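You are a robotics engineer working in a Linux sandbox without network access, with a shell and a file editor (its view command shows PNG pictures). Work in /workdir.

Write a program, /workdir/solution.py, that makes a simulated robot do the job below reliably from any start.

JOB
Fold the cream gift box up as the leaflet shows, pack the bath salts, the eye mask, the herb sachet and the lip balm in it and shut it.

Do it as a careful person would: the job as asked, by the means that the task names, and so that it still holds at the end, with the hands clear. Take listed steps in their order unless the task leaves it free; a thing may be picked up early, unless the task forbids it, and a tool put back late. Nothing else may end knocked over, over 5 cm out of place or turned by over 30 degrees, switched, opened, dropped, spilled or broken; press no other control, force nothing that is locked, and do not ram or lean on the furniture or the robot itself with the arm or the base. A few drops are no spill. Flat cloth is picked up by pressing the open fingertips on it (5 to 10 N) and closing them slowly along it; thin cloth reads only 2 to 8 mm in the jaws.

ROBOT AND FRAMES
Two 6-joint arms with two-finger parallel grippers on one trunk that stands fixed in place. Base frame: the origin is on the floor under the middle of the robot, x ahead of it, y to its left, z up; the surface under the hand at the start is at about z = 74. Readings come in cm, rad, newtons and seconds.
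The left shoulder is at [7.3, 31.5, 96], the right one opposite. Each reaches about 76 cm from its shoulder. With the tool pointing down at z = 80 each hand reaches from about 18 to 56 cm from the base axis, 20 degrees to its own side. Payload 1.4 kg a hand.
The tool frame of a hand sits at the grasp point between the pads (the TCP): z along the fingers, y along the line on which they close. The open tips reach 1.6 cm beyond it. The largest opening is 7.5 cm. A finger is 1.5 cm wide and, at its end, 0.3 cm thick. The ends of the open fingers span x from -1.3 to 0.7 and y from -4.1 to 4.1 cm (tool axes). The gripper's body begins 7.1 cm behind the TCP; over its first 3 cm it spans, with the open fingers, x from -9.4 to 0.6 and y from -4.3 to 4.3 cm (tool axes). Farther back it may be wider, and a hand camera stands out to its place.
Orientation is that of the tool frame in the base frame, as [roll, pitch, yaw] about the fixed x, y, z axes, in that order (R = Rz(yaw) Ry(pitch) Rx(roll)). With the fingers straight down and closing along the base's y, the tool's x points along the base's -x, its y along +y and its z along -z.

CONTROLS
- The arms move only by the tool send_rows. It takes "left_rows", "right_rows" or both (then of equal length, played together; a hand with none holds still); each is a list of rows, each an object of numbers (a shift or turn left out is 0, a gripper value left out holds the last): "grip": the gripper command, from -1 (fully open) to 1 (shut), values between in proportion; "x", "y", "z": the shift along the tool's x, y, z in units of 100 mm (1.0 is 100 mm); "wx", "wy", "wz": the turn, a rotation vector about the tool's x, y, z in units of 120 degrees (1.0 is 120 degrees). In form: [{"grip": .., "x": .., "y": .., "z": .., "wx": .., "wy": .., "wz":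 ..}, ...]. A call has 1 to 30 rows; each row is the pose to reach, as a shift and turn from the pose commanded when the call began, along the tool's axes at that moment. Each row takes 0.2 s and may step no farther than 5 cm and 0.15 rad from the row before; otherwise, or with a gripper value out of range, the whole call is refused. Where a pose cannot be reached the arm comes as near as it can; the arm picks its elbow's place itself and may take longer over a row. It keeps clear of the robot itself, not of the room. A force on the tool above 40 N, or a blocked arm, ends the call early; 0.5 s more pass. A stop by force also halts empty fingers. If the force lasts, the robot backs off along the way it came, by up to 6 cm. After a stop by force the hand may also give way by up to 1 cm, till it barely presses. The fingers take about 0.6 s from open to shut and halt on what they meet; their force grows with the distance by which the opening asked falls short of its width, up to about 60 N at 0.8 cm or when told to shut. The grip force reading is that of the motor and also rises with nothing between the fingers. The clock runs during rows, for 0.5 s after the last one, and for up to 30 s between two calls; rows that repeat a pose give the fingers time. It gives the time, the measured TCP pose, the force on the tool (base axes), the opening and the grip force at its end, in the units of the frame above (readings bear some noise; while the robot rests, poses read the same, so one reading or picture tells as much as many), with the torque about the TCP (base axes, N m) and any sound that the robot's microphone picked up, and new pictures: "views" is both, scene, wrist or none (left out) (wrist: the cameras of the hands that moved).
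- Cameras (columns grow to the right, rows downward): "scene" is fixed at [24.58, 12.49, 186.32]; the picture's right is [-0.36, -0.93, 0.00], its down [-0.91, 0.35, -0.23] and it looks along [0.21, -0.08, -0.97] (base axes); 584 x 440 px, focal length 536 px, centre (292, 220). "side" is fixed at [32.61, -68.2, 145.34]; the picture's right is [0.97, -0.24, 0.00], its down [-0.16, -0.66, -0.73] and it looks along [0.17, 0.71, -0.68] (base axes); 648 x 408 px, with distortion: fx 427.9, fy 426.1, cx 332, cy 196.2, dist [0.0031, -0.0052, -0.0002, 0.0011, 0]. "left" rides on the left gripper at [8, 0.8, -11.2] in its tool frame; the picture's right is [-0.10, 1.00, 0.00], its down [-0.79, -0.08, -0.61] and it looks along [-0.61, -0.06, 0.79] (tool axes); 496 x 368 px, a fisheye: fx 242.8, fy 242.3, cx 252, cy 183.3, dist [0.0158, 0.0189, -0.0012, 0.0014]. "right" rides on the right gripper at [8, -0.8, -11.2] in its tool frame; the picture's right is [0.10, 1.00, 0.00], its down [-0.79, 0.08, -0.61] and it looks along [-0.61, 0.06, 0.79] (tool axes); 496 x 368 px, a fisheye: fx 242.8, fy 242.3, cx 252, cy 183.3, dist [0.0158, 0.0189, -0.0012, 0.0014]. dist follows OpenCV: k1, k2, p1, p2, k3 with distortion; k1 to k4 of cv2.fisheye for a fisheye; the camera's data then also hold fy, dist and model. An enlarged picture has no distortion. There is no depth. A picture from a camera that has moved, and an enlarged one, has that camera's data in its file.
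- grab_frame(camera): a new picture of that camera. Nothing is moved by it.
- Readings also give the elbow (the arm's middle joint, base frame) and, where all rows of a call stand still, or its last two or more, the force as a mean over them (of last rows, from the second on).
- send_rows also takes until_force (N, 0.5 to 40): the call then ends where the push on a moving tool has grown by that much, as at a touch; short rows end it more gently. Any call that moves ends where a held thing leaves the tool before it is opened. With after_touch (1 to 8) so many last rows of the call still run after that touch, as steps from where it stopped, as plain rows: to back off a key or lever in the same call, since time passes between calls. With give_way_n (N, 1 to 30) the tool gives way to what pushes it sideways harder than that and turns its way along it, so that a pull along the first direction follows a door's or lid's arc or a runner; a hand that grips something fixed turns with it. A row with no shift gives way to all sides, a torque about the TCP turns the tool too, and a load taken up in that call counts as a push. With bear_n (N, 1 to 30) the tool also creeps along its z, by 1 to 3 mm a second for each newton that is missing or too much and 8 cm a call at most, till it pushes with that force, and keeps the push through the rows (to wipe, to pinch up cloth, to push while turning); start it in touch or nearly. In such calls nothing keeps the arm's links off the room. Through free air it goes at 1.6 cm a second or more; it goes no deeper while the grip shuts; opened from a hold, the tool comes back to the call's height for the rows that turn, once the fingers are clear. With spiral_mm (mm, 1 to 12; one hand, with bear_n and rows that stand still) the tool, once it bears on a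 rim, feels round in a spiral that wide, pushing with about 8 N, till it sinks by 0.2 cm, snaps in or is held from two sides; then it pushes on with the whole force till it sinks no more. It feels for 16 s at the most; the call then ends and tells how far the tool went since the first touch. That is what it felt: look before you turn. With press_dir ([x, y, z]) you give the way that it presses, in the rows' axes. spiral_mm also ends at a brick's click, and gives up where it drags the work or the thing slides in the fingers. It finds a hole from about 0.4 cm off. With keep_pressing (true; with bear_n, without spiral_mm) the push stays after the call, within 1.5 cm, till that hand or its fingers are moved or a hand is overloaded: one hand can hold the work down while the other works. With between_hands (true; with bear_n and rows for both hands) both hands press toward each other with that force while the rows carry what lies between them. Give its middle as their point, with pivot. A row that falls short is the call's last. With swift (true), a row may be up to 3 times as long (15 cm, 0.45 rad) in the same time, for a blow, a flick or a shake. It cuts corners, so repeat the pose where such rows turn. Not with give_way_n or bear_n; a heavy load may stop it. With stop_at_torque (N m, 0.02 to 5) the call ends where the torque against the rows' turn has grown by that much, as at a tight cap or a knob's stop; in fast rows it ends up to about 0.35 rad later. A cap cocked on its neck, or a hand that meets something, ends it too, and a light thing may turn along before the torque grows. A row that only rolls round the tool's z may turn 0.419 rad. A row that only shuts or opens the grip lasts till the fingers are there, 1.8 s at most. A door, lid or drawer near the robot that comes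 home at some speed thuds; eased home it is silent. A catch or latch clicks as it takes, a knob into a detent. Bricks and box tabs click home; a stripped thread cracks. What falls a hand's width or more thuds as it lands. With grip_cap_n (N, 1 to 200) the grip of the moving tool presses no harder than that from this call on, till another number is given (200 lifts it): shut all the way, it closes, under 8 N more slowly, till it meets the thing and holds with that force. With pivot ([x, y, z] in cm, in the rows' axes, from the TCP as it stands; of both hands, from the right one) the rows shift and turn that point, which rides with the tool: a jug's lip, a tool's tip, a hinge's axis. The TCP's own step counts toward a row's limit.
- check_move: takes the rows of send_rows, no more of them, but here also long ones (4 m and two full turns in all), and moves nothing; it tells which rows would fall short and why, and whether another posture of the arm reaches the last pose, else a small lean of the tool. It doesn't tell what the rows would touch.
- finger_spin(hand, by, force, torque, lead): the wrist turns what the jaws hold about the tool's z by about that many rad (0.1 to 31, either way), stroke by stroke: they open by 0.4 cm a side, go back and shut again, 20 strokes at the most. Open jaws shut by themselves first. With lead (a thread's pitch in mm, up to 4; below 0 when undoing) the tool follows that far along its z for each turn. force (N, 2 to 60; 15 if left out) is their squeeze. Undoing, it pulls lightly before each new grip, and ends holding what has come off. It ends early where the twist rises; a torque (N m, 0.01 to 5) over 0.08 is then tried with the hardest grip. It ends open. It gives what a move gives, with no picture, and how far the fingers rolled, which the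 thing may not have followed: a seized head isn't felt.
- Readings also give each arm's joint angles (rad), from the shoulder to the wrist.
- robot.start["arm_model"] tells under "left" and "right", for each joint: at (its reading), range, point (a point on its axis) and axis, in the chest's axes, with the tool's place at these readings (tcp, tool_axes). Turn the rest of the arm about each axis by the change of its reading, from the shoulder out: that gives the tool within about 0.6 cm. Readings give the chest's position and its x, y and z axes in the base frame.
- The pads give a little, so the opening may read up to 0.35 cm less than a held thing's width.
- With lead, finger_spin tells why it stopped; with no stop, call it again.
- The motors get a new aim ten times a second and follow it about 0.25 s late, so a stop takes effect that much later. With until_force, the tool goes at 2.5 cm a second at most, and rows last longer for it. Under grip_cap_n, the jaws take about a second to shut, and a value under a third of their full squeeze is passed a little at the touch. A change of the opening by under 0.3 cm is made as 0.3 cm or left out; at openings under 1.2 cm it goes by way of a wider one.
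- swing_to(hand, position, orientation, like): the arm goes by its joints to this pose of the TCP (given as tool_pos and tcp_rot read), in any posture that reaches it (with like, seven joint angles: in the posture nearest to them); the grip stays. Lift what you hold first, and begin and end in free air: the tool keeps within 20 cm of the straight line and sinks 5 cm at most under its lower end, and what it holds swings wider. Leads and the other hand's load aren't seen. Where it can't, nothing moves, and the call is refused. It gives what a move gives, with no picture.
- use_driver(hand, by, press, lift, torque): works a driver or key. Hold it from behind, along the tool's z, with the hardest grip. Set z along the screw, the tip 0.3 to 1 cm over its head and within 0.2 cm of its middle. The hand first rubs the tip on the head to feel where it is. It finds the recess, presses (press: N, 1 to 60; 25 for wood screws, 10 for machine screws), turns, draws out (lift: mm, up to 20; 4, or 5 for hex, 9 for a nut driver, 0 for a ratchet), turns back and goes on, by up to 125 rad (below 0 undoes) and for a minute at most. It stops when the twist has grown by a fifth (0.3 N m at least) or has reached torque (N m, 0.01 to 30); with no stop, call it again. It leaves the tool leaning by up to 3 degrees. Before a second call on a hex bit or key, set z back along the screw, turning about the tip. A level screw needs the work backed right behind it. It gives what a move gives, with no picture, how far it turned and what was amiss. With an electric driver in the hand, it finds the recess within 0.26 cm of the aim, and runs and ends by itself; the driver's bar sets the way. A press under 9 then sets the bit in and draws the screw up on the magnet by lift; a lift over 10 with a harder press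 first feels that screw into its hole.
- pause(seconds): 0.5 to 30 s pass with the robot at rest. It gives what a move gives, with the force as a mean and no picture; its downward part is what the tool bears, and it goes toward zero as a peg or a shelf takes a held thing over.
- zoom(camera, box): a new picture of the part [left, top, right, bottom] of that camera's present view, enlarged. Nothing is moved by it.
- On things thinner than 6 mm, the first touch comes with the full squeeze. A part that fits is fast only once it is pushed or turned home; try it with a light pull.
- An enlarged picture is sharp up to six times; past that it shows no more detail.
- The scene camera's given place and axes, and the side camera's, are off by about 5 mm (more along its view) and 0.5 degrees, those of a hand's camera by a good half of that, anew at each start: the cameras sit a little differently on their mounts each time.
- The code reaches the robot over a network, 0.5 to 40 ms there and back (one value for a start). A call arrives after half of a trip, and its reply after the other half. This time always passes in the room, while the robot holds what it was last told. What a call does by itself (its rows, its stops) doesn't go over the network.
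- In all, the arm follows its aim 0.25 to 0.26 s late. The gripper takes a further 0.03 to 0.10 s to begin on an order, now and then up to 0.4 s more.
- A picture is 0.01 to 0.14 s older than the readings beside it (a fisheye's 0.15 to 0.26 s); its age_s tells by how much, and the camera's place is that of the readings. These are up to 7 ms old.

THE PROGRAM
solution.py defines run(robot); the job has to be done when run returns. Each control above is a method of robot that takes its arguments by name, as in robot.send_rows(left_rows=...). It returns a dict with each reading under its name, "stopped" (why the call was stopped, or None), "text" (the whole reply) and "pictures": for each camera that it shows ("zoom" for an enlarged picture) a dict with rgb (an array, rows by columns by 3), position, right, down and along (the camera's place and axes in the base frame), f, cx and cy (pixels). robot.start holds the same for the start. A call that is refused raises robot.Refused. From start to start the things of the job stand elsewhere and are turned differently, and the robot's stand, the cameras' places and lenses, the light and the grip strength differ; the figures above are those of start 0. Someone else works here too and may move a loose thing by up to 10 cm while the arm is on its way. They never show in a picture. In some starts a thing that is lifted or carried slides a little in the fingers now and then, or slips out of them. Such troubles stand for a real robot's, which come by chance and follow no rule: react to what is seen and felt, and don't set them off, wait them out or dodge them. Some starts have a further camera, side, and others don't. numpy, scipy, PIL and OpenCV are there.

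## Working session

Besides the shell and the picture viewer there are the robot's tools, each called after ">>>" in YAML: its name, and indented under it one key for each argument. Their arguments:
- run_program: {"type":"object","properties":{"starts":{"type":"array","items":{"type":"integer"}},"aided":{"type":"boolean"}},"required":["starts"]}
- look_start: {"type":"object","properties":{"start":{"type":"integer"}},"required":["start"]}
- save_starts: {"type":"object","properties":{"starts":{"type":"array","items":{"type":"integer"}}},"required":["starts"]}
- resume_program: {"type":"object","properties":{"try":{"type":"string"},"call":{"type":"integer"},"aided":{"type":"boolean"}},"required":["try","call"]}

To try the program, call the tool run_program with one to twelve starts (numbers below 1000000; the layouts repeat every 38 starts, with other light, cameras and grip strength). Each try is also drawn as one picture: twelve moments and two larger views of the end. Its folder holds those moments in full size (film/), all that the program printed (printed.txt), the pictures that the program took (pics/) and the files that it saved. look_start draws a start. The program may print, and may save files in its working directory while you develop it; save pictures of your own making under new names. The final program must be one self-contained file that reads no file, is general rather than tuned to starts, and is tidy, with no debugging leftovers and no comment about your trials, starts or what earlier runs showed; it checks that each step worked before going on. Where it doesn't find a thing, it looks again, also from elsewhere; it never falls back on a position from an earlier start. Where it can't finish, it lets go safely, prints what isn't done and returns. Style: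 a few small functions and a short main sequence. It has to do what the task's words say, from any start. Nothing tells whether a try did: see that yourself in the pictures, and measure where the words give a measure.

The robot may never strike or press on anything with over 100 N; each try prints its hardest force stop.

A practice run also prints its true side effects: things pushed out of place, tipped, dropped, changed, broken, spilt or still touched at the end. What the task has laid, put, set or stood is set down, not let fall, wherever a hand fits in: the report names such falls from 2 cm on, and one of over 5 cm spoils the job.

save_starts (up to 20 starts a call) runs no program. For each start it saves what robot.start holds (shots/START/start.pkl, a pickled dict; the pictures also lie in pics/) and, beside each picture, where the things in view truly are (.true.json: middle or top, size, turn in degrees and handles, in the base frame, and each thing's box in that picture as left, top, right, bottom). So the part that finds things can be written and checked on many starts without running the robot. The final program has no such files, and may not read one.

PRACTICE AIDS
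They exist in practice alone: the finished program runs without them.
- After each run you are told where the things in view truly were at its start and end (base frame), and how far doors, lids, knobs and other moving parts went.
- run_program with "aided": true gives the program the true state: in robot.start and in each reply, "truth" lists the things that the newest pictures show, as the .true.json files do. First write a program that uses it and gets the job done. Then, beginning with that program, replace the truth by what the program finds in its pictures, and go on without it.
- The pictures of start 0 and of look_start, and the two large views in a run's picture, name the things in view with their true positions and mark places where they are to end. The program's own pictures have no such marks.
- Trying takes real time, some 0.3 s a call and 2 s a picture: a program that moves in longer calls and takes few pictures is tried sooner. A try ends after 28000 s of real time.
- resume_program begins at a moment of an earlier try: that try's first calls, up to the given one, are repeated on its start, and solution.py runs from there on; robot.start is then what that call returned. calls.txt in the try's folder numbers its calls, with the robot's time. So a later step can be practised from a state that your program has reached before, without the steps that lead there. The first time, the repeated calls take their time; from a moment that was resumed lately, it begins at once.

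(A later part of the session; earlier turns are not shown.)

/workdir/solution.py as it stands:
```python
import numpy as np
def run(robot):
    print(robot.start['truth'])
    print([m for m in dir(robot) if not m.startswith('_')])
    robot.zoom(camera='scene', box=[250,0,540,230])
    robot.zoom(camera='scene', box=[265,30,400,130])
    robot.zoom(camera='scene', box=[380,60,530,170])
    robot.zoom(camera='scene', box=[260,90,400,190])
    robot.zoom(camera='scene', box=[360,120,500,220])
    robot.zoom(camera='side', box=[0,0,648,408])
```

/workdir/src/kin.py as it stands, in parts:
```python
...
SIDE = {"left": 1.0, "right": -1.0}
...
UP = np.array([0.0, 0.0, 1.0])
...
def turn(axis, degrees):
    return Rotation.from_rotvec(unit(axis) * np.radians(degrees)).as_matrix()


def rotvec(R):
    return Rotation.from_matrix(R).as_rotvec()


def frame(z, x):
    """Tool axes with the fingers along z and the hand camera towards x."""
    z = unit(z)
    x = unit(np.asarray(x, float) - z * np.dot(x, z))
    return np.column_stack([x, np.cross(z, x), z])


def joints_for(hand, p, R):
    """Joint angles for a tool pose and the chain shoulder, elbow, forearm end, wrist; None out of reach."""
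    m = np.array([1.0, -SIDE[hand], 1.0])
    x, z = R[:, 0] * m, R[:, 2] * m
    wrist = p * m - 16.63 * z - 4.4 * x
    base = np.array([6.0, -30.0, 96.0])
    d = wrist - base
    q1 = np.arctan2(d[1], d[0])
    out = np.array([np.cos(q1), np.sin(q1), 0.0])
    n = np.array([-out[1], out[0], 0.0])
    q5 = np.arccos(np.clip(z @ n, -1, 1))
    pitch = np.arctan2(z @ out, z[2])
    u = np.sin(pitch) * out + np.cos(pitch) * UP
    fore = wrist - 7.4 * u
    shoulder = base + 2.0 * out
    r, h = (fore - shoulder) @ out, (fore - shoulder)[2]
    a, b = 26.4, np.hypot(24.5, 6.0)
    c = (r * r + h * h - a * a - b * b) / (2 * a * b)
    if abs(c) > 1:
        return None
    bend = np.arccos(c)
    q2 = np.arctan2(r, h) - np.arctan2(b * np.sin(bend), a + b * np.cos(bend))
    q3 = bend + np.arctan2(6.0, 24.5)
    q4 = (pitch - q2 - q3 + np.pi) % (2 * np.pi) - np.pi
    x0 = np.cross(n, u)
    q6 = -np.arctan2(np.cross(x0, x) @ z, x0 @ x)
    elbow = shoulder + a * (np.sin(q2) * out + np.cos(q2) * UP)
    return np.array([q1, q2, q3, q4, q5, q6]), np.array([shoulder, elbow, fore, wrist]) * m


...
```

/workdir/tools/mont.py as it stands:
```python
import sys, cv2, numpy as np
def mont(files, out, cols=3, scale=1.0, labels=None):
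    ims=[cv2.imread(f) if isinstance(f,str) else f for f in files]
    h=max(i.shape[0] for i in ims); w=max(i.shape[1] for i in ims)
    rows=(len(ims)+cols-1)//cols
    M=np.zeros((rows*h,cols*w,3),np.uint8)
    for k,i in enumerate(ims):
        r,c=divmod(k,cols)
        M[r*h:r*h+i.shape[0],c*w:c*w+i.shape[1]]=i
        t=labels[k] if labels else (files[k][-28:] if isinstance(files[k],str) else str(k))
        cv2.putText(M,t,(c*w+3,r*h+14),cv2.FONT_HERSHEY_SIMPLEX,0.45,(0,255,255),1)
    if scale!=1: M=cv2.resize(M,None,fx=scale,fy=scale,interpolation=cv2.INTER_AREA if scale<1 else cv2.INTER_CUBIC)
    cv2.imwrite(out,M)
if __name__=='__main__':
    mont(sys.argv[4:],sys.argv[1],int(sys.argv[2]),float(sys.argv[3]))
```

```bash
cd /workdir; sed -i 's/q6 = -np.arctan2/q6 = np.arctan2/' src/kin.py; cat > src/x_basic.py <<'EOF'
import pickle
class Bot:
    def __init__(s, robot):
        s.r = robot; s.last = robot.start
        s.cmd = {h: s.pose(h) for h in SIDE}
        s.log=[]
    def pose(s, h):
        return np.array(s.last[h + "_tool_pos"]), Rotation.from_euler("xyz", s.last[h + "_tcp_rot"]).as_matrix()
    def rows(s, h, poses, grip=None):
        p0, R0 = s.cmd[h]; out = []
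        for p, R in poses:
            d = R0.T @ (p - p0) / 10; w = np.degrees(rotvec(R0.T @ R)) / 120
            row = dict(zip(["x", "y", "z", "wx", "wy", "wz"], map(float, [*d, *w])))
            if grip is not None: row["grip"] = grip
            out.append(row)
        return out
    def go(s, h, p=None, R=None, grip=None, step=3.0, hold=0, **kw):
        p0, R0 = s.cmd[h]
        p = p0 if p is None else np.array(p, float); R = R0 if R is None else R
        w = rotvec(R0.T @ R)
        n = max(1, int(np.ceil(max(np.linalg.norm(p - p0) / step, np.linalg.norm(w) / 0.13))))
        poses = [(p0 + (p - p0) * k / n, R0 @ Rotation.from_rotvec(w * k / n).as_matrix()) for k in range(1, n + 1)] + [(p, R)] * hold
        while poses:
            part, poses = poses[:30], poses[30:]
            s.last = s.r.send_rows(**{h + "_rows": s.rows(h, part, grip)}, **kw)
            s.cmd[h] = part[-1]
            if s.last["stopped"]:
                s.cmd[h] = s.pose(h); break
        pm, Rm = s.pose(h)
        print(h, 'cmd', np.round(p, 2), 'err', np.round(pm - p, 2), 'roterr', np.round(np.degrees(rotvec(Rm @ R.T)), 1), 'F', s.last[h + '_force'], s.last['stopped'])
        return s.last
def project(pic, P):
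    d = np.asarray(P, float) - pic['position']
    c = np.stack([d @ pic['right'], d @ pic['down'], d @ pic['along']], -1)
    return c[..., :2] / c[..., 2:] * pic['f'] + [pic['cx'], pic['cy']]
def zoom_at(b, cam, P, half):
    pic = b.r.start['pictures'][cam]
    u = project(pic, P); k = half * pic['f'] / np.linalg.norm(np.asarray(P) - pic['position'])
    H, W = pic['rgb'].shape[:2]
    box = [max(0, u[0] - k * W / H), max(0, u[1] - k), min(W, u[0] + k * W / H), min(H, u[1] + k)]
    return b.r.zoom(camera=cam, box=[int(v) for v in box])
EOF
cat > src/x1.py <<'EOF'
def run(robot):
    b = Bot(robot)
    D = frame([0,0,-1],[-1,0,0])
    r=b.go('right', [25,-50,100], D); print(r['text'])
    T={t['name']:t for t in robot.start['truth']}
    c=np.array(T['cream gift box']['centre']); Rb=turn(UP,T['cream gift box']['yaw'])
    for y in (-14,-2,10,22,30):
        for x in (-7,7):
            zoom_at(b,'scene',c+Rb@[x,y,0],8.5)
    for grip in (-1,1):
        for xd in ([0,1,0],[0,0,1]):
            b.go('right',[55,-20,115],frame([1,0,0],xd) ,grip=grip,hold=3)
            r=zoom_at(b,'scene',[50,-20,115],9)
            r=zoom_at(b,'scene',[55,-20,115],5)
            r=zoom_at(b,'side',[50,-20,115],10)
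            print(b.last['right_tool_pos'],b.last['right_tcp_rot'],b.last['right_width'])
            robot.grab_frame(camera='right')
    print(r['text'])
EOF
cat src/kin.py src/x_basic.py src/x1.py > solution.py; python3 - <<'EOF'
import sys; sys.path.insert(0,'/workdir/src')
from kin import *
for xd in ([0,1,0],[0,0,1],[0,-1,0],[0,0,-1]): print(joints_for('right',np.array([55,-20,115.]),frame([1,0,0],xd))[0])
EOF
```

```text
[ 0.17130414 -0.02522432  2.13359495 -0.5375743   1.74210047  1.57079633]
[ 0.29962738  0.0811481   2.21273602 -0.72308779  1.87042371  3.14159265]
[ 0.41856824  0.07178928  2.0341109  -0.53510386  1.98936456 -1.57079633]
[ 2.99627379e-01 -2.14501194e-02  1.95139153e+00 -3.59145080e-01
  1.87042371e+00 -1.80735951e-17]
```

```bash
cd /workdir; sed -i 's/for xd in (\[0,1,0\],\[0,0,1\]):/for xd in ([0,1,0],[0,0,-1]):/' src/x1.py; cat src/kin.py src/x_basic.py src/x1.py > solution.py
```

```text
(no output)
```

>>> run_program:
  starts: [7]
  aided: true

```text
start 7: the program ran to its end; ended at 20 s after 31 calls; force stops 0; side effects: none; picture: runs/004_start7/film.png
truly, at the start (base frame, cm): cream gift box middle [51.0, -16.0, 74.1], turned 176.0 degrees; bath salts middle [51.1, 16.9, 76.2], turned -62.0 degrees; cream gift box inside top [51.0, -16.2, 74.3], turned 176.0 degrees; eye mask middle [58.2, 19.8, 76.1], turned -67.0 degrees; herb sachet middle [71.9, 26.2, 76.1], turned -68.0 degrees; lip balm middle [64.9, 23.4, 76.2], turned -61.0 degrees; cream gift box right side middle [40.0, -15.2, 74.1], turned to 0.0 degrees (shut 90.0, open 0.0); cream gift box right front ear middle [40.7, -4.7, 74.1], turned to -0.0 degrees (shut 90.0, open 0.0); cream gift box right back ear middle [39.2, -25.5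, 74.1], turned to 0.0 degrees (shut 90.0, open 0.0); cream gift box front wall middle [51.8, -5.6, 74.1], turned to -0.0 degrees (shut 90.0, open 0.0); cream gift box wall top middle [52.0, -2.9, 74.1], turned to -0.0 degrees (shut 90.0, open 0.0); cream gift box inner wall middle [52.2, -0.1, 74.1], turned to 0.0 degrees (shut 90.0, open 0.0); cream gift box back wall middle [50.3, -26.3, 74.1], turned to -0.0 degrees (shut 90.0, open 0.0); cream gift box right lid wing middle [39.5, -35.8, 74.1], turned to 0.0 degrees (shut 90.0, open 0.0); cream gift box lid middle [49.6, -36.2, 74.1], turned to 0.0 degrees (shut 90.0, open 0.0); cream gift box left side middle [62.1, -16.8, 74.1], turned to 0.0 degrees (shut 90.0, open 0.0)
truly, at the end (base frame, cm): cream gift box middle [51.0, -16.0, 74.1], turned 176.0 degrees; bath salts middle [51.1, 16.9, 76.2], turned -62.0 degrees; cream gift box inside top [51.0, -16.2, 74.3], turned 176.0 degrees; eye mask middle [58.2, 19.8, 76.1], turned -67.0 degrees; herb sachet middle [71.9, 26.2, 76.1], turned -68.0 degrees; lip balm middle [64.9, 23.4, 76.2], turned -61.0 degrees; gift box leaflet middle [78.4, -16.0, 87.3], turned -96.0 degrees; cream gift box back wall middle [50.3, -26.3, 74.1], turned to -0.0 degrees (shut 90.0, open 0.0); cream gift box left side middle [62.1, -16.8, 74.1], turned to 0.0 degrees (shut 90.0, open 0.0); cream gift box left back ear middle [61.4, -27.1, 74.1], turned to 0.0 degrees (shut 90.0, open 0.0); cream gift box front wall middle [51.8, -5.6, 74.1], turned to -0.0 degrees (shut 90.0, open 0.0); cream gift box right side middle [40.0, -15.2, 74.1], turned to 0.0 degrees (shut 90.0, open 0.0); cream gift box right back ear middle [39.2, -25.5, 74.1], turned to 0.0 degrees (shut 90.0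, open 0.0); cream gift box left front ear middle [62.9, -6.3, 74.1], turned to -0.0 degrees (shut 90.0, open 0.0); cream gift box lid middle [49.6, -36.2, 74.1], turned to 0.0 degrees (shut 90.0, open 0.0)
truly, parts that move: cream gift box right side turns from 90 (shut) to 0 (open) degrees: 0 at the start, 0 to 0 on the way, 0 at the end; cream gift box right front ear turns from 90 (shut) to 0 (open) degrees: -0 at the start, -0 to -0 on the way, -0 at the end; cream gift box right back ear turns from 90 (shut) to 0 (open) degrees: 0 at the start, 0 to 0 on the way, 0 at the end; cream gift box front wall turns from 90 (shut) to 0 (open) degrees: -0 at the start, -0 to -0 on the way, -0 at the end; cream gift box wall top turns from 90 (shut) to 0 (open) degrees: -0 at the start, -0 to -0 on the way, -0 at the end; cream gift box inner wall turns from 90 (shut) to 0 (open) degrees: 0 at the start, 0 to 0 on the way, 0 at the end; cream gift box back wall turns from 90 (shut) to 0 (open) degrees: -0 at the start, -0 to -0 on the way, -0 at the end; cream gift box right lid wing turns from 90 (shut) to 0 (open) degrees: 0 at the start, 0 to 0 on the way, 0 at the end
right cmd [ 25. -50. 100.] err [ 0.15  0.17 -0.13] roterr [-0.7 -0.1  0. ] F [-3.0, 3.8, -2.7] None
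clock: 3.4
left_tool_pos: [30.35, 54.57, 95.5]
left_tcp_rot: [3.126, 0.0, -3.138]
left_force: [0.0, -0.1, -0.1]
left_moment: [-0.04, -0.04, 0.0]
left_width: 7.49
left_finger_force: 0.1
left_joint angles: [-0.702, 0.403, 0.0, 1.436, 1.292, 1.585, -0.7]
left_elbow: [15.4, 37.99, 120.3]
right_tool_pos: [25.15, -49.83, 99.87]
right_tcp_rot: [-3.13, 0.002, -3.141]
right_force: [-3.0, 3.8, -2.7]
right_moment: [-0.07, -0.01, -0.05]
right_width: 7.49
right_finger_force: 0.1
right_joint angles: [-0.695, 0.129, 0.0, 1.614, 1.389, 1.58, -0.695]
right_elbow: [10.21, -33.49, 122.18]
right joints allow a turn about the tool's z of: [2.967, -1.396]
chest position: [0.01, 0.0, 96.0]
chest axes: [[1.0, 0.0, 0.0], [0.0, 1.0, 0.0], [0.0, 0.0, 1.0]]
right cmd [ 55. -20. 115.] err [-0.32  0.13 -0.06] roterr [-0.4  0.6  0.5] F [-2.9, -1.8, 0.6] None
[54.68, -19.87, 114.94] [1.581, 0.007, 1.579] 7.49
right cmd [ 55. -20. 115.] err [-0.18 -0.18 -0.06] roterr [ 0.3 -0.1  0.2] F [-2.8, -1.7, -1.4] None
[54.82, -20.18, 114.94] [1.325, 1.566, 1.328] 7.49
right cmd [ 55. -20. 115.] err [0.02 0.07 0.33] roterr [-0.4 -0.1 -0.2] F [1.7, 0.5, 0.1] None
[55.02, -19.93, 115.33] [1.569, 0.007, 1.567] 0.0
right cmd [ 55. -20. 115.] err [-0.11 -0.16  0.09] roterr [ 0.4 -0.2  0. ] F [-2.7, -0.5, -0.3] None
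[54.89, -20.16, 115.09] [1.168, 1.564, 1.168] 0.0
3.45 times; it has an f, cx and cy of its own
```

```bash
cd /workdir; ls runs/004_start7/pics | grep png | tr '\n' ' '; cat > tools/rect.py <<'EOF'
import json,cv2,numpy as np,glob,sys
sys.path.insert(0,'/workdir/src')
from kin import *
def load(f):
    p={k:(np.array(v) if isinstance(v,list) else v) for k,v in json.load(open(f[:-4]+'.json')).items()}
    p['rgb']=cv2.imread(f)[...,::-1]; return p
def project(pic, P):
    d = np.asarray(P, float) - pic['position']
    c = np.stack([d @ pic['right'], d @ pic['down'], d @ pic['along']], -1)
    return c[..., :2] / c[..., 2:] * pic['f'] + [pic['cx'], pic['cy']]
EOF
python3 - <<'EOF'
import sys; sys.path.insert(0,'/workdir/tools')
from rect import *
fs=sorted(glob.glob('runs/004_start7/pics/*zoom.png'))
c=np.array([51,-16,74.3]);Rb=turn(UP,176)
S=30
ys=np.arange(-21,37,1/S); xs=np.arange(-16,16,1/S)
Y,X=np.meshgrid(ys,xs)
P=c+np.stack([X,Y,0*X],-1)@Rb.T
acc=np.zeros(X.shape+(3,));w=np.zeros(X.shape)
for f in fs[:10]:
    p=load(f);u=project(p,P).astype(np.float32)-0.5
    im=cv2.remap(np.ascontiguousarray(p['rgb']),u[...,0],u[...,1],cv2.INTER_CUBIC)
    m=(u[...,0]>2)&(u[...,0]<580)&(u[...,1]>2)&(u[...,1]<436)
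    acc+=im*m[...,None];w+=m
im=(acc/np.maximum(w,1)[...,None]*1.4).clip(0,255).astype(np.uint8)[...,::-1].copy()
cv2.imwrite('v/blank_raw.png',im)
for y in range(-20,37,2):
    u=int((y+21)*S);cv2.line(im,(u,0),(u,12),(0,0,255));cv2.putText(im,str(y),(u-8,26),0,0.45,(0,0,255))
for x in range(-14,16,2):
    v=int((x+16)*S);cv2.line(im,(0,v),(12,v),(0,0,255));cv2.putText(im,str(x),(14,v+4),0,0.45,(0,0,255))
cv2.imwrite('v/a.png',im)
from mont import mont
mont(fs[10:]+sorted(glob.glob('runs/004_start7/pics/*right.png'))[1:],'v/b.png',3,0.9)
EOF
```

```text
000_left.png 000_right.png 000_scene.png 000_side.png 002_zoom.png 003_zoom.png 004_zoom.png 005_zoom.png 006_zoom.png 007_zoom.png 008_zoom.png 009_zoom.png 010_zoom.png 011_zoom.png 014_zoom.png 015_zoom.png 016_zoom.png 017_right.png 019_zoom.png 020_zoom.png 021_zoom.png 022_right.png 025_zoom.png 026_zoom.png 027_zoom.png 028_right.png 030_zoom.png 031_zoom.png 032_zoom.png 033_right.png 
```

View /workdir/v/a.png

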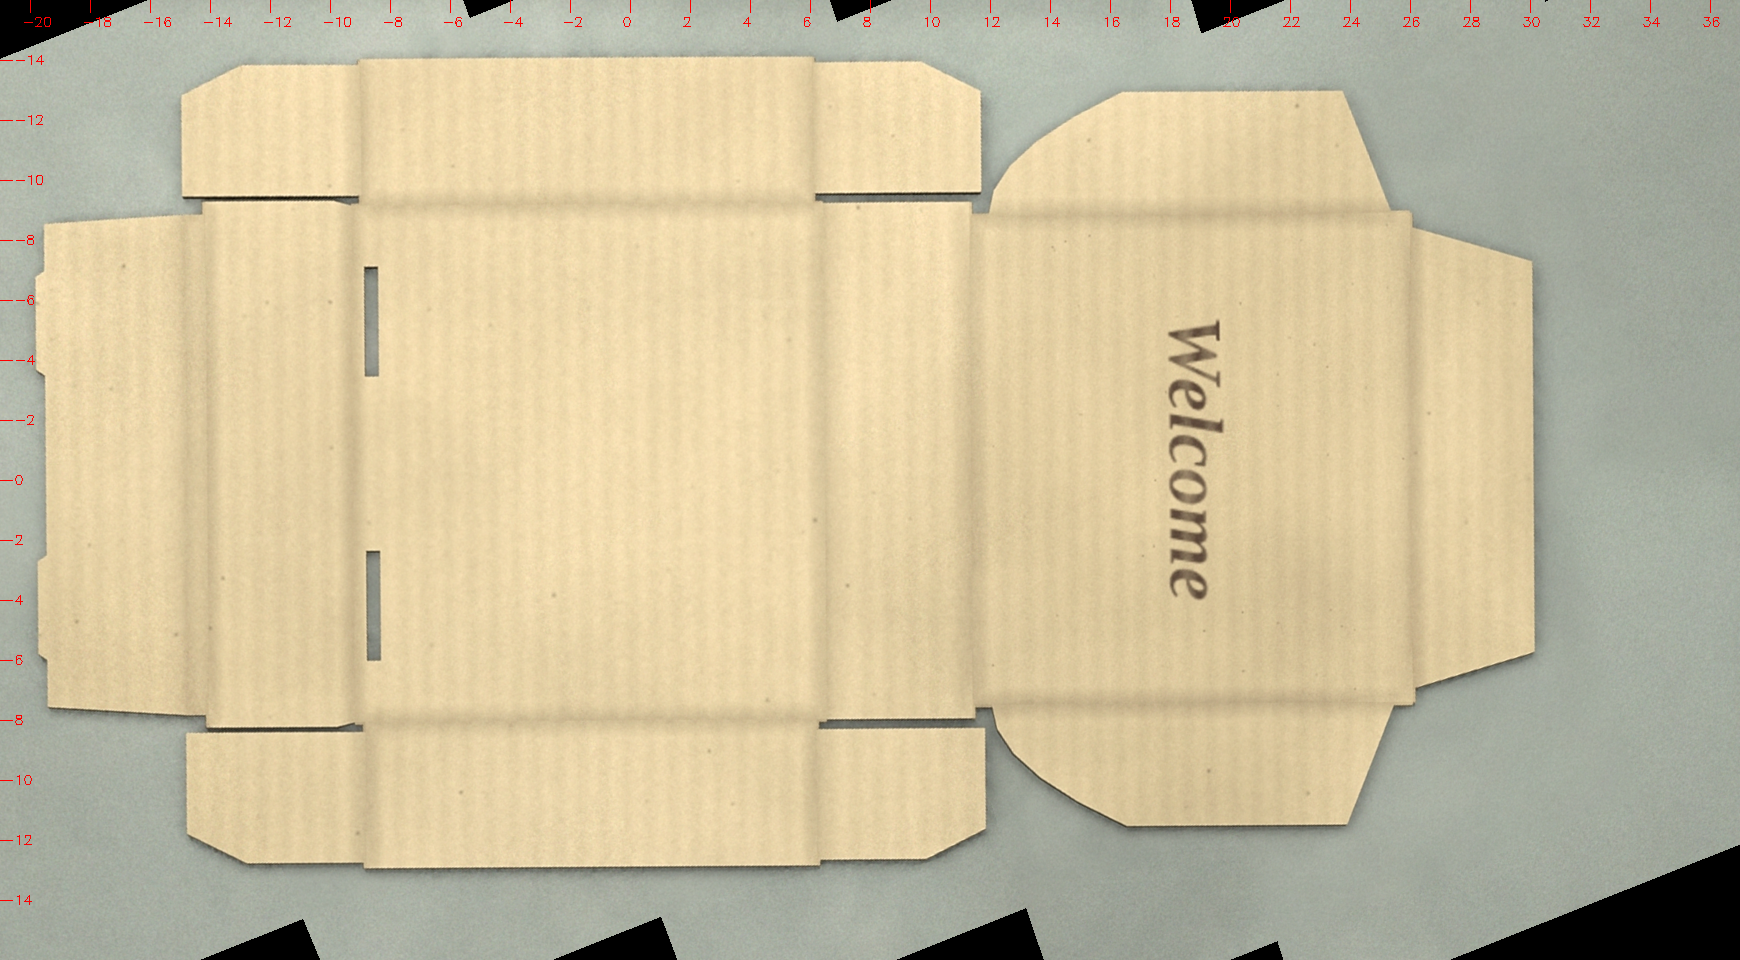

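View /workdir/v/b.png

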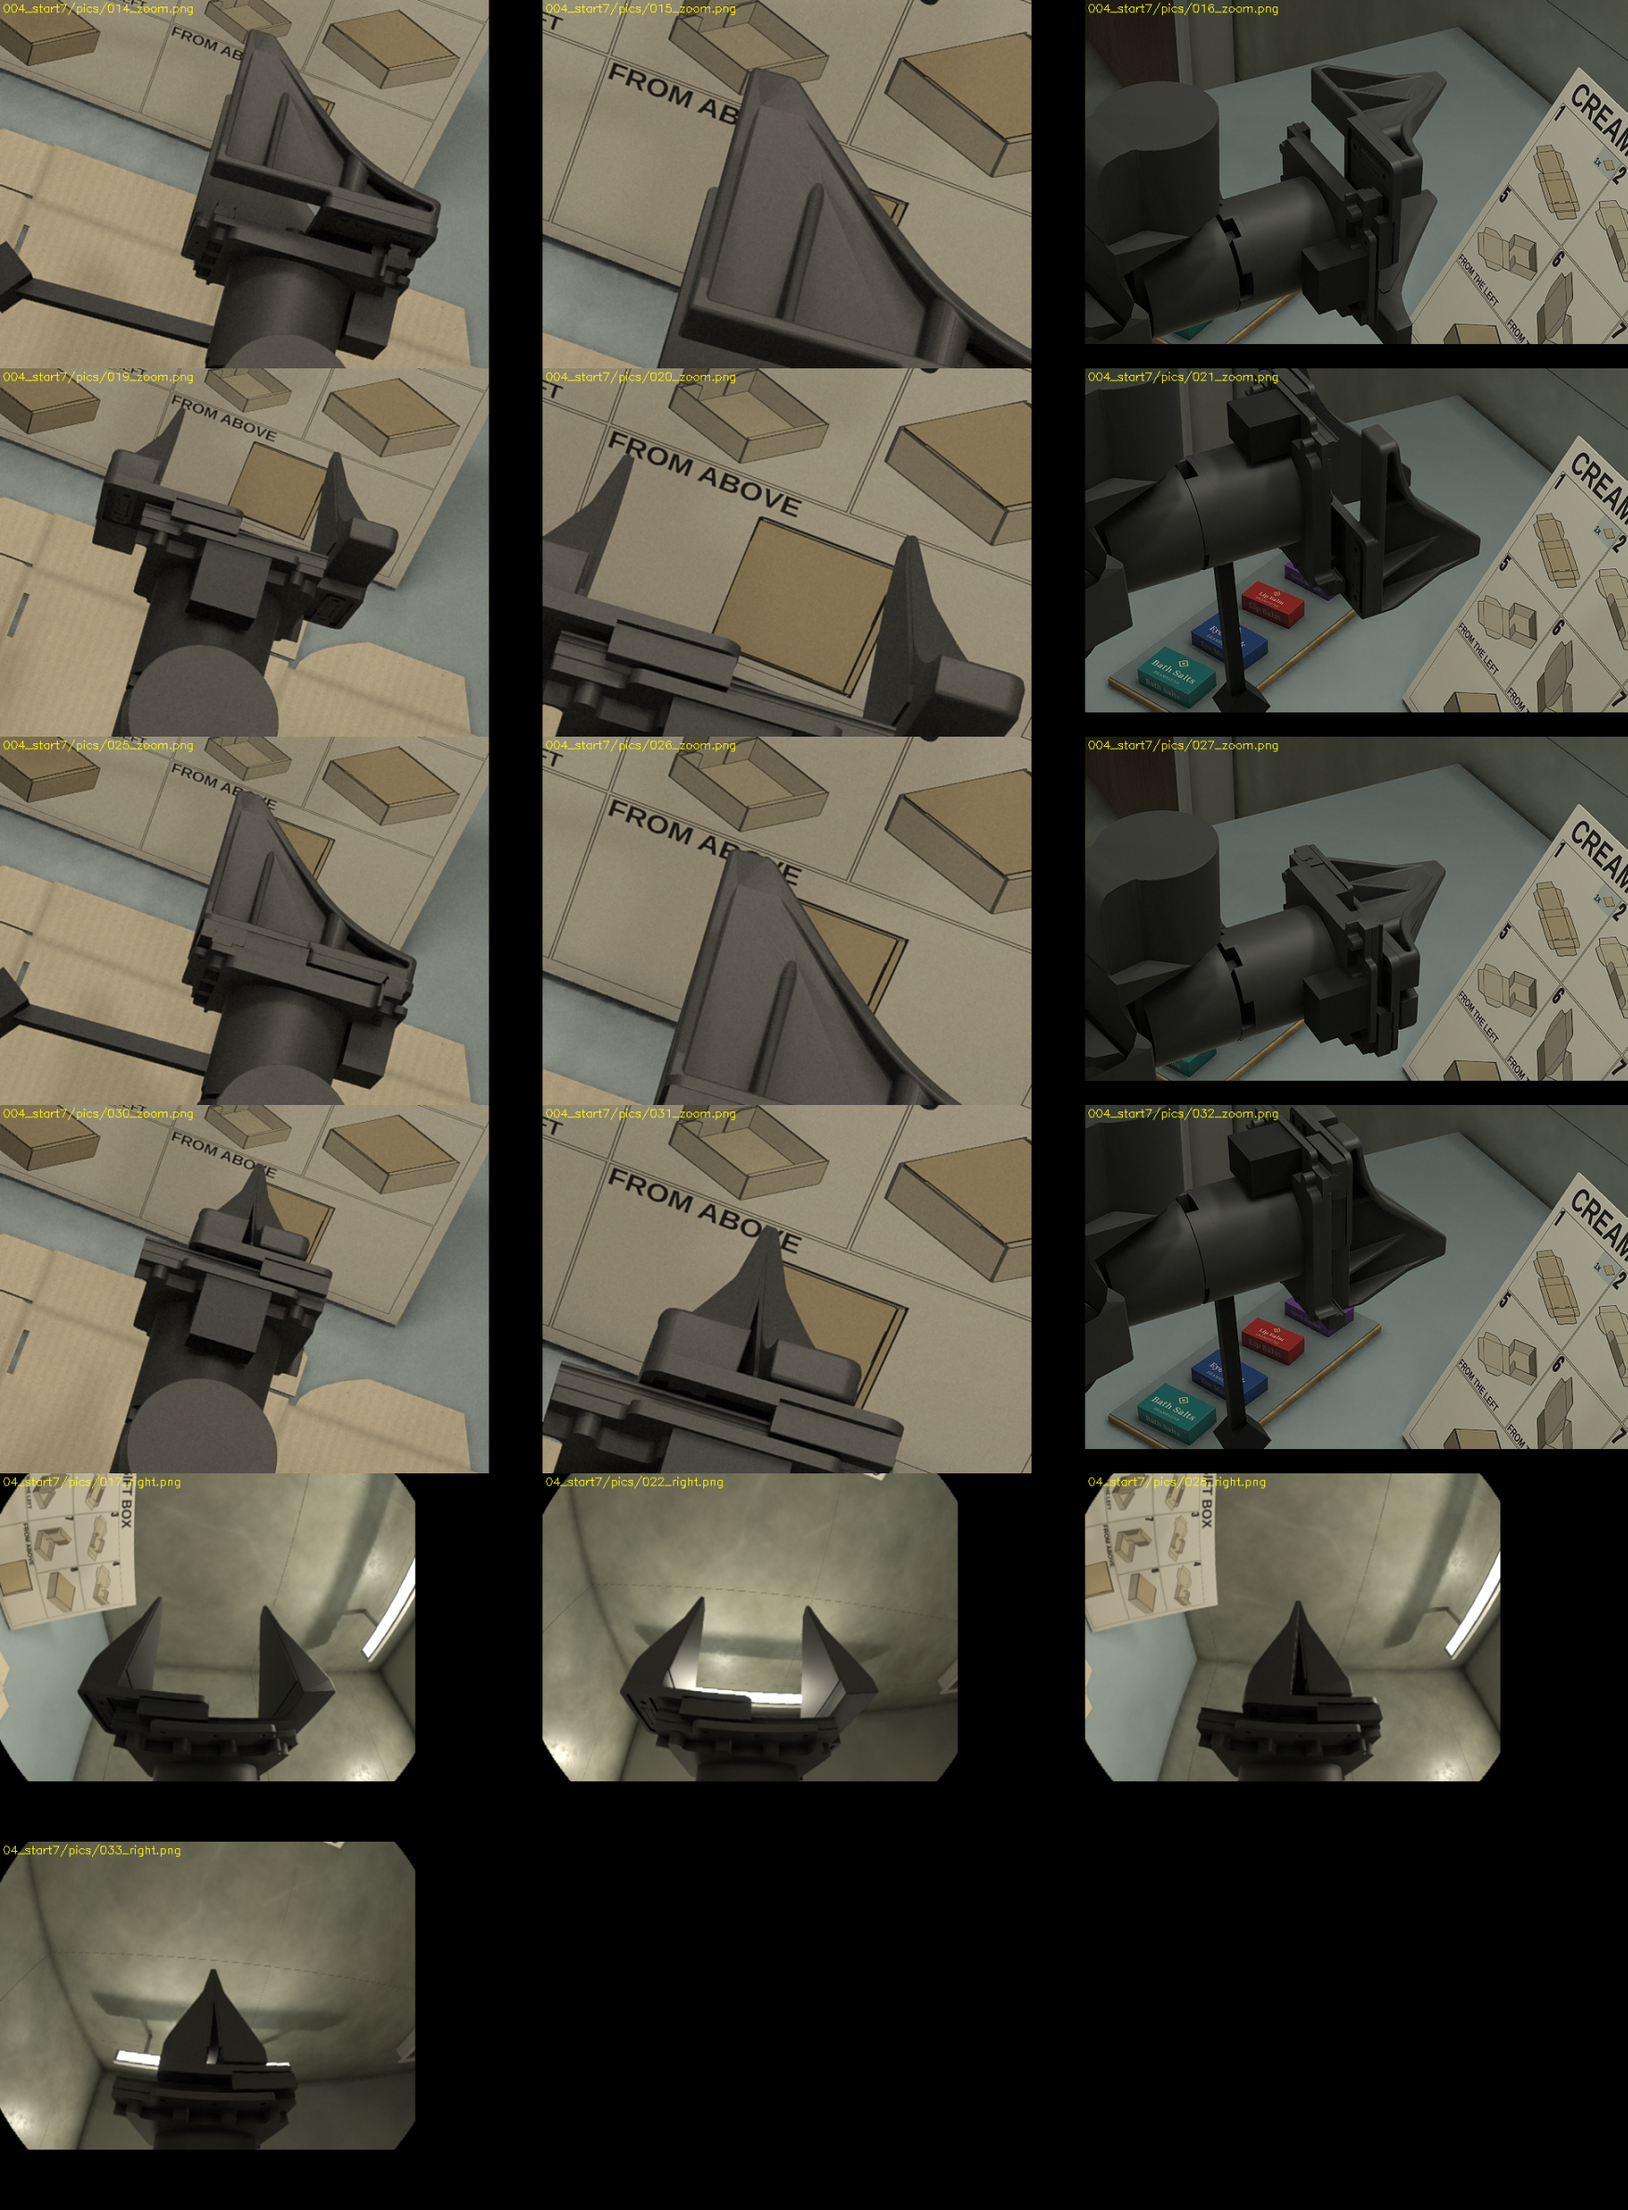

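```bash
cd /workdir; python3 - <<'EOF'
import sys; sys.path.insert(0,'/workdir/tools')
from rect import *
from mont import mont
S=2.3
xs=np.arange(105,0,-1/S); ys=np.arange(65,-70,-1/S)
Y,X=np.meshgrid(ys,xs)
P=np.stack([X,Y,0*X+74],-1)
ims=[]
for s in range(38):
    p=load(f'shots/{s}/pics/000_scene.png');u=project(p,P).astype(np.float32)
    im=cv2.remap(np.ascontiguousarray(p['rgb']),u[...,0],u[...,1],cv2.INTER_LINEAR)[...,::-1].copy()
    im=(im*1.25).clip(0,255).astype(np.uint8)
    for y in (30,-30):
        cv2.circle(im,(int((65-y)*S),int((105-6)*S)),int(52*S),(0,0,255) if y<0 else (0,255,0),1)
    for x in (20,40,60):
        cv2.circle(im,(int(65*S),int((105-x)*S)),2,(0,255,255),-1)
    ims.append(im)
mont(ims,'v/a.png',6,1,labels=[str(s) for s in range(38)])
EOF
```

```text
(no output)
```

View /workdir/v/a.png

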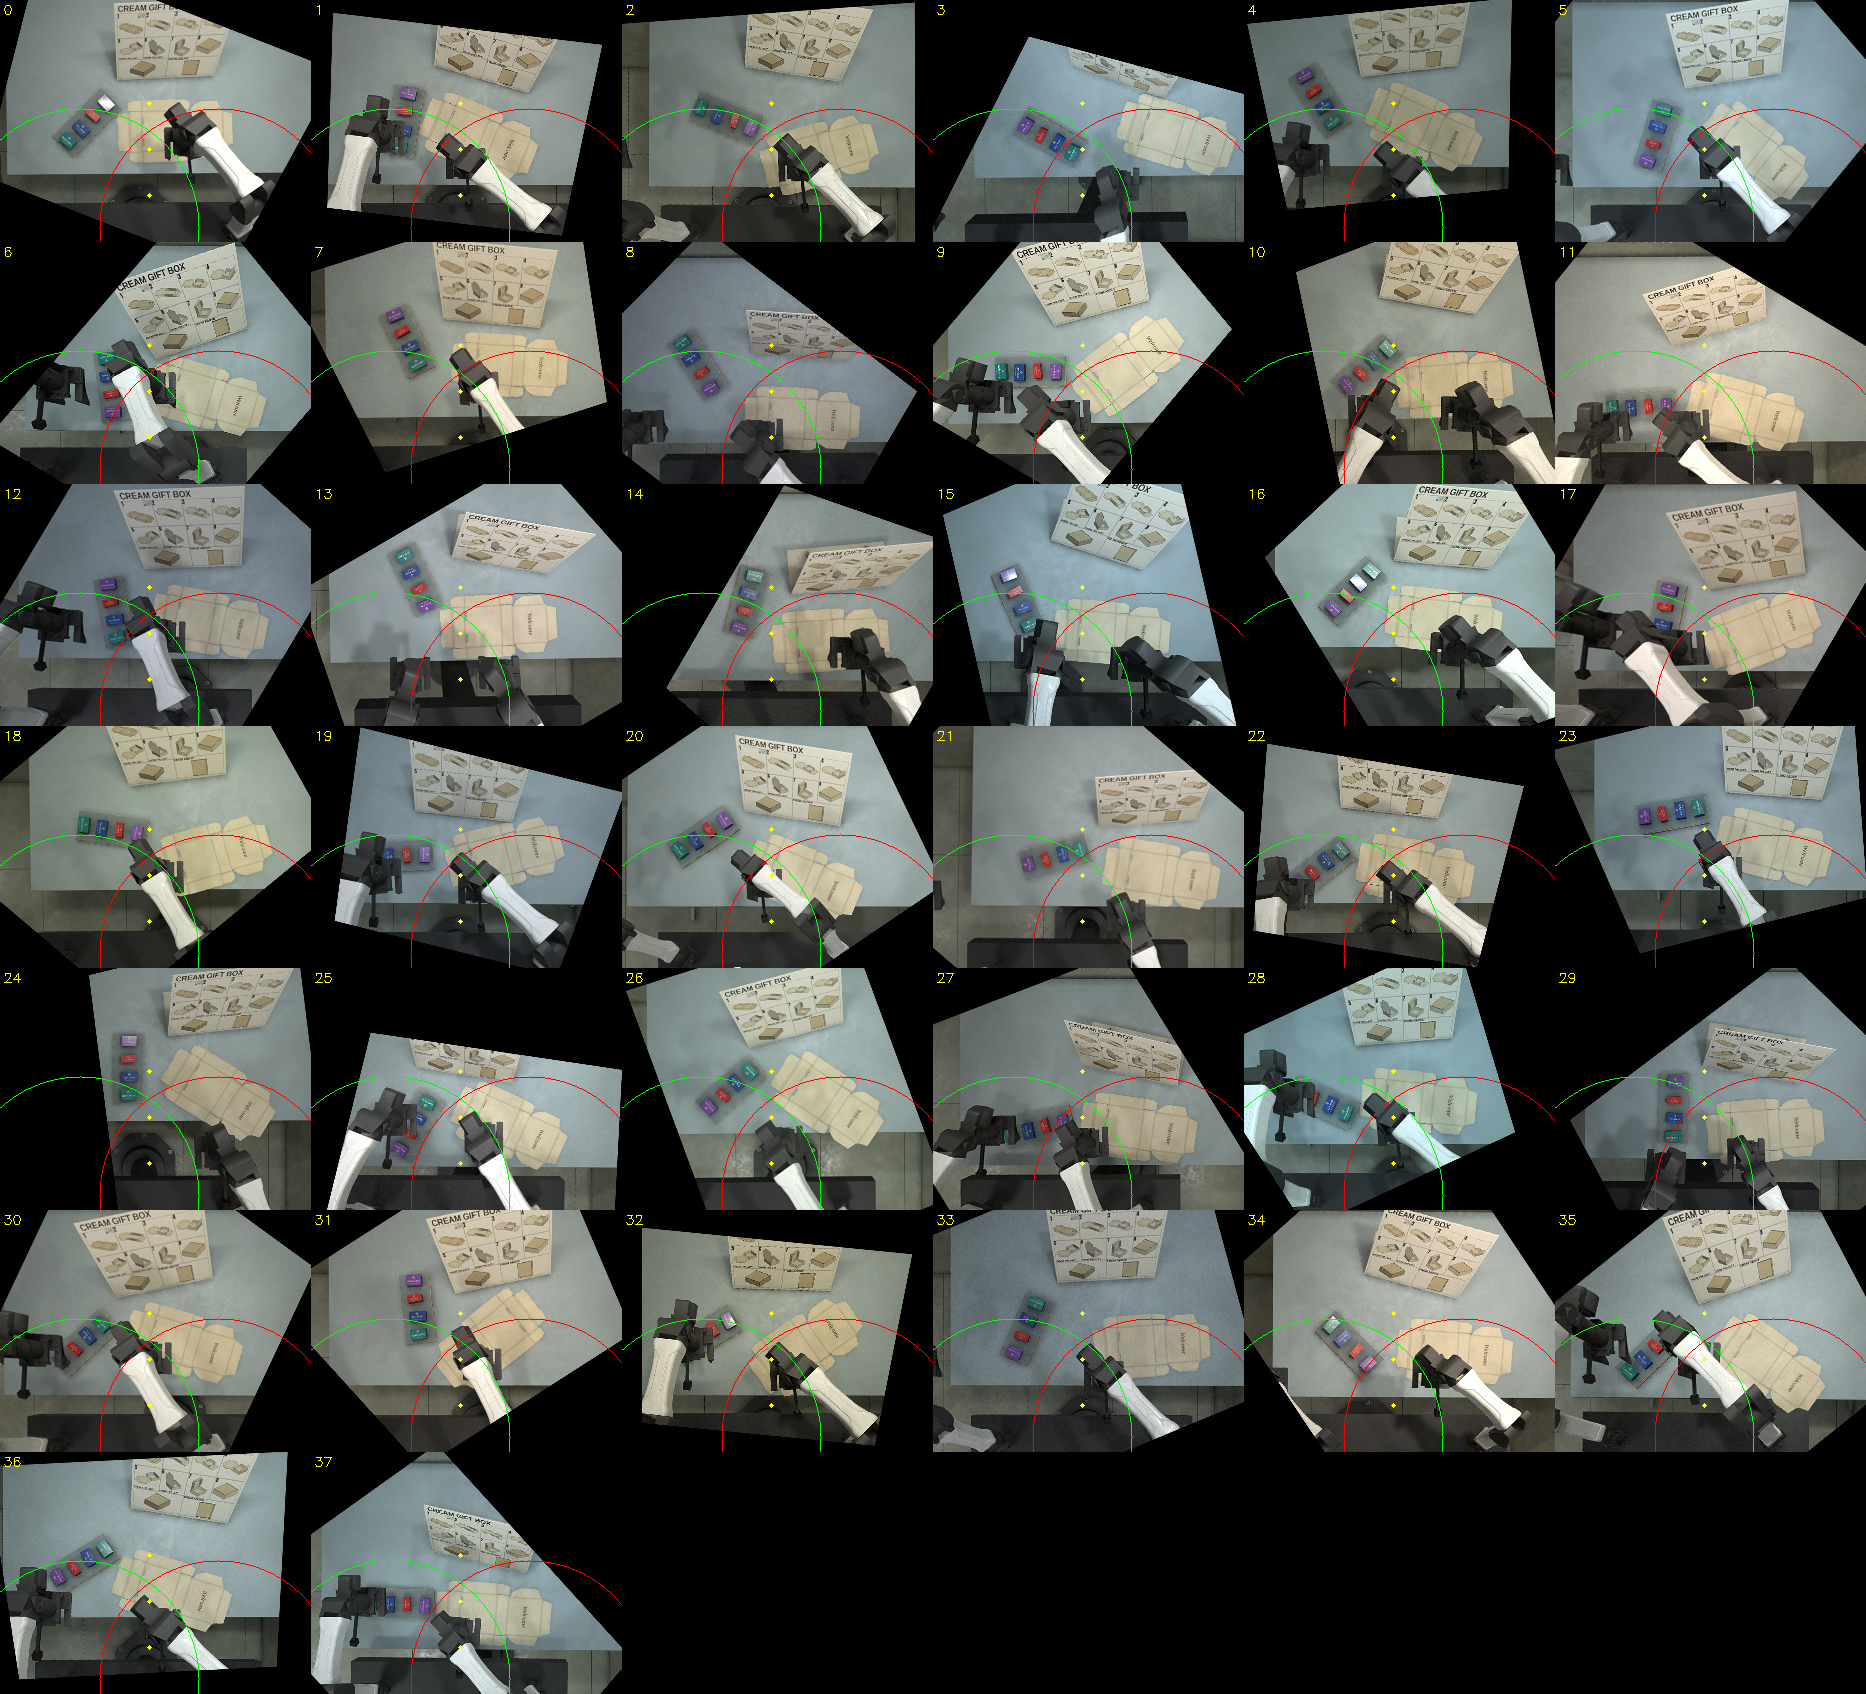

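```bash
cd /workdir; python3 - <<'EOF'
import sys; sys.path.insert(0,'/workdir/tools')
from rect import *
from mont import mont
S=36
def plane(f,p,R,a,b,c0,ar,br):
    A,B=np.meshgrid(np.arange(*ar,1/S),np.arange(*br,1/S))
    P=np.array(p)+A[...,None]*R[:,a]+B[...,None]*R[:,b]+c0*R[:,3-a-b]
    pic=load(f);u=project(pic,P).astype(np.float32)-.5
    im=cv2.remap(np.ascontiguousarray(pic['rgb']),u[...,0],u[...,1],cv2.INTER_CUBIC)[...,::-1].copy()
    im=(255*(im/200.).clip(0,1)**0.6).astype(np.uint8)
    for k in range(int(ar[0]),int(ar[1])):
        for j in range(int(br[0]),int(br[1])):
            cv2.circle(im,(int((k-ar[0])*S),int((j-br[0])*S)),1 if (k or j) else 4,(0,0,255),-1)
    return im
R1=frame([1,0,0],[0,1,0]);R2=frame([1,0,0],[0,0,-1])
d='runs/004_start7/pics/'
ims=[plane(d+'025_zoom.png',[55.02, -19.93, 115.33],R1,0,2,0,(-13,9),(-12,5)),
plane(d+'019_zoom.png',[54.82, -20.18, 114.94],R2,1,2,0,(-11,11),(-12,5)),
plane(d+'026_zoom.png',[55.02, -19.93, 115.33],R1,0,2,0,(-13,9),(-12,5)),
plane(d+'031_zoom.png',[54.89, -20.16, 115.09],R2,1,2,0,(-11,11),(-12,5))]
mont(ims,'v/a.png',2,1)
EOF
```

```text
(no output)
```

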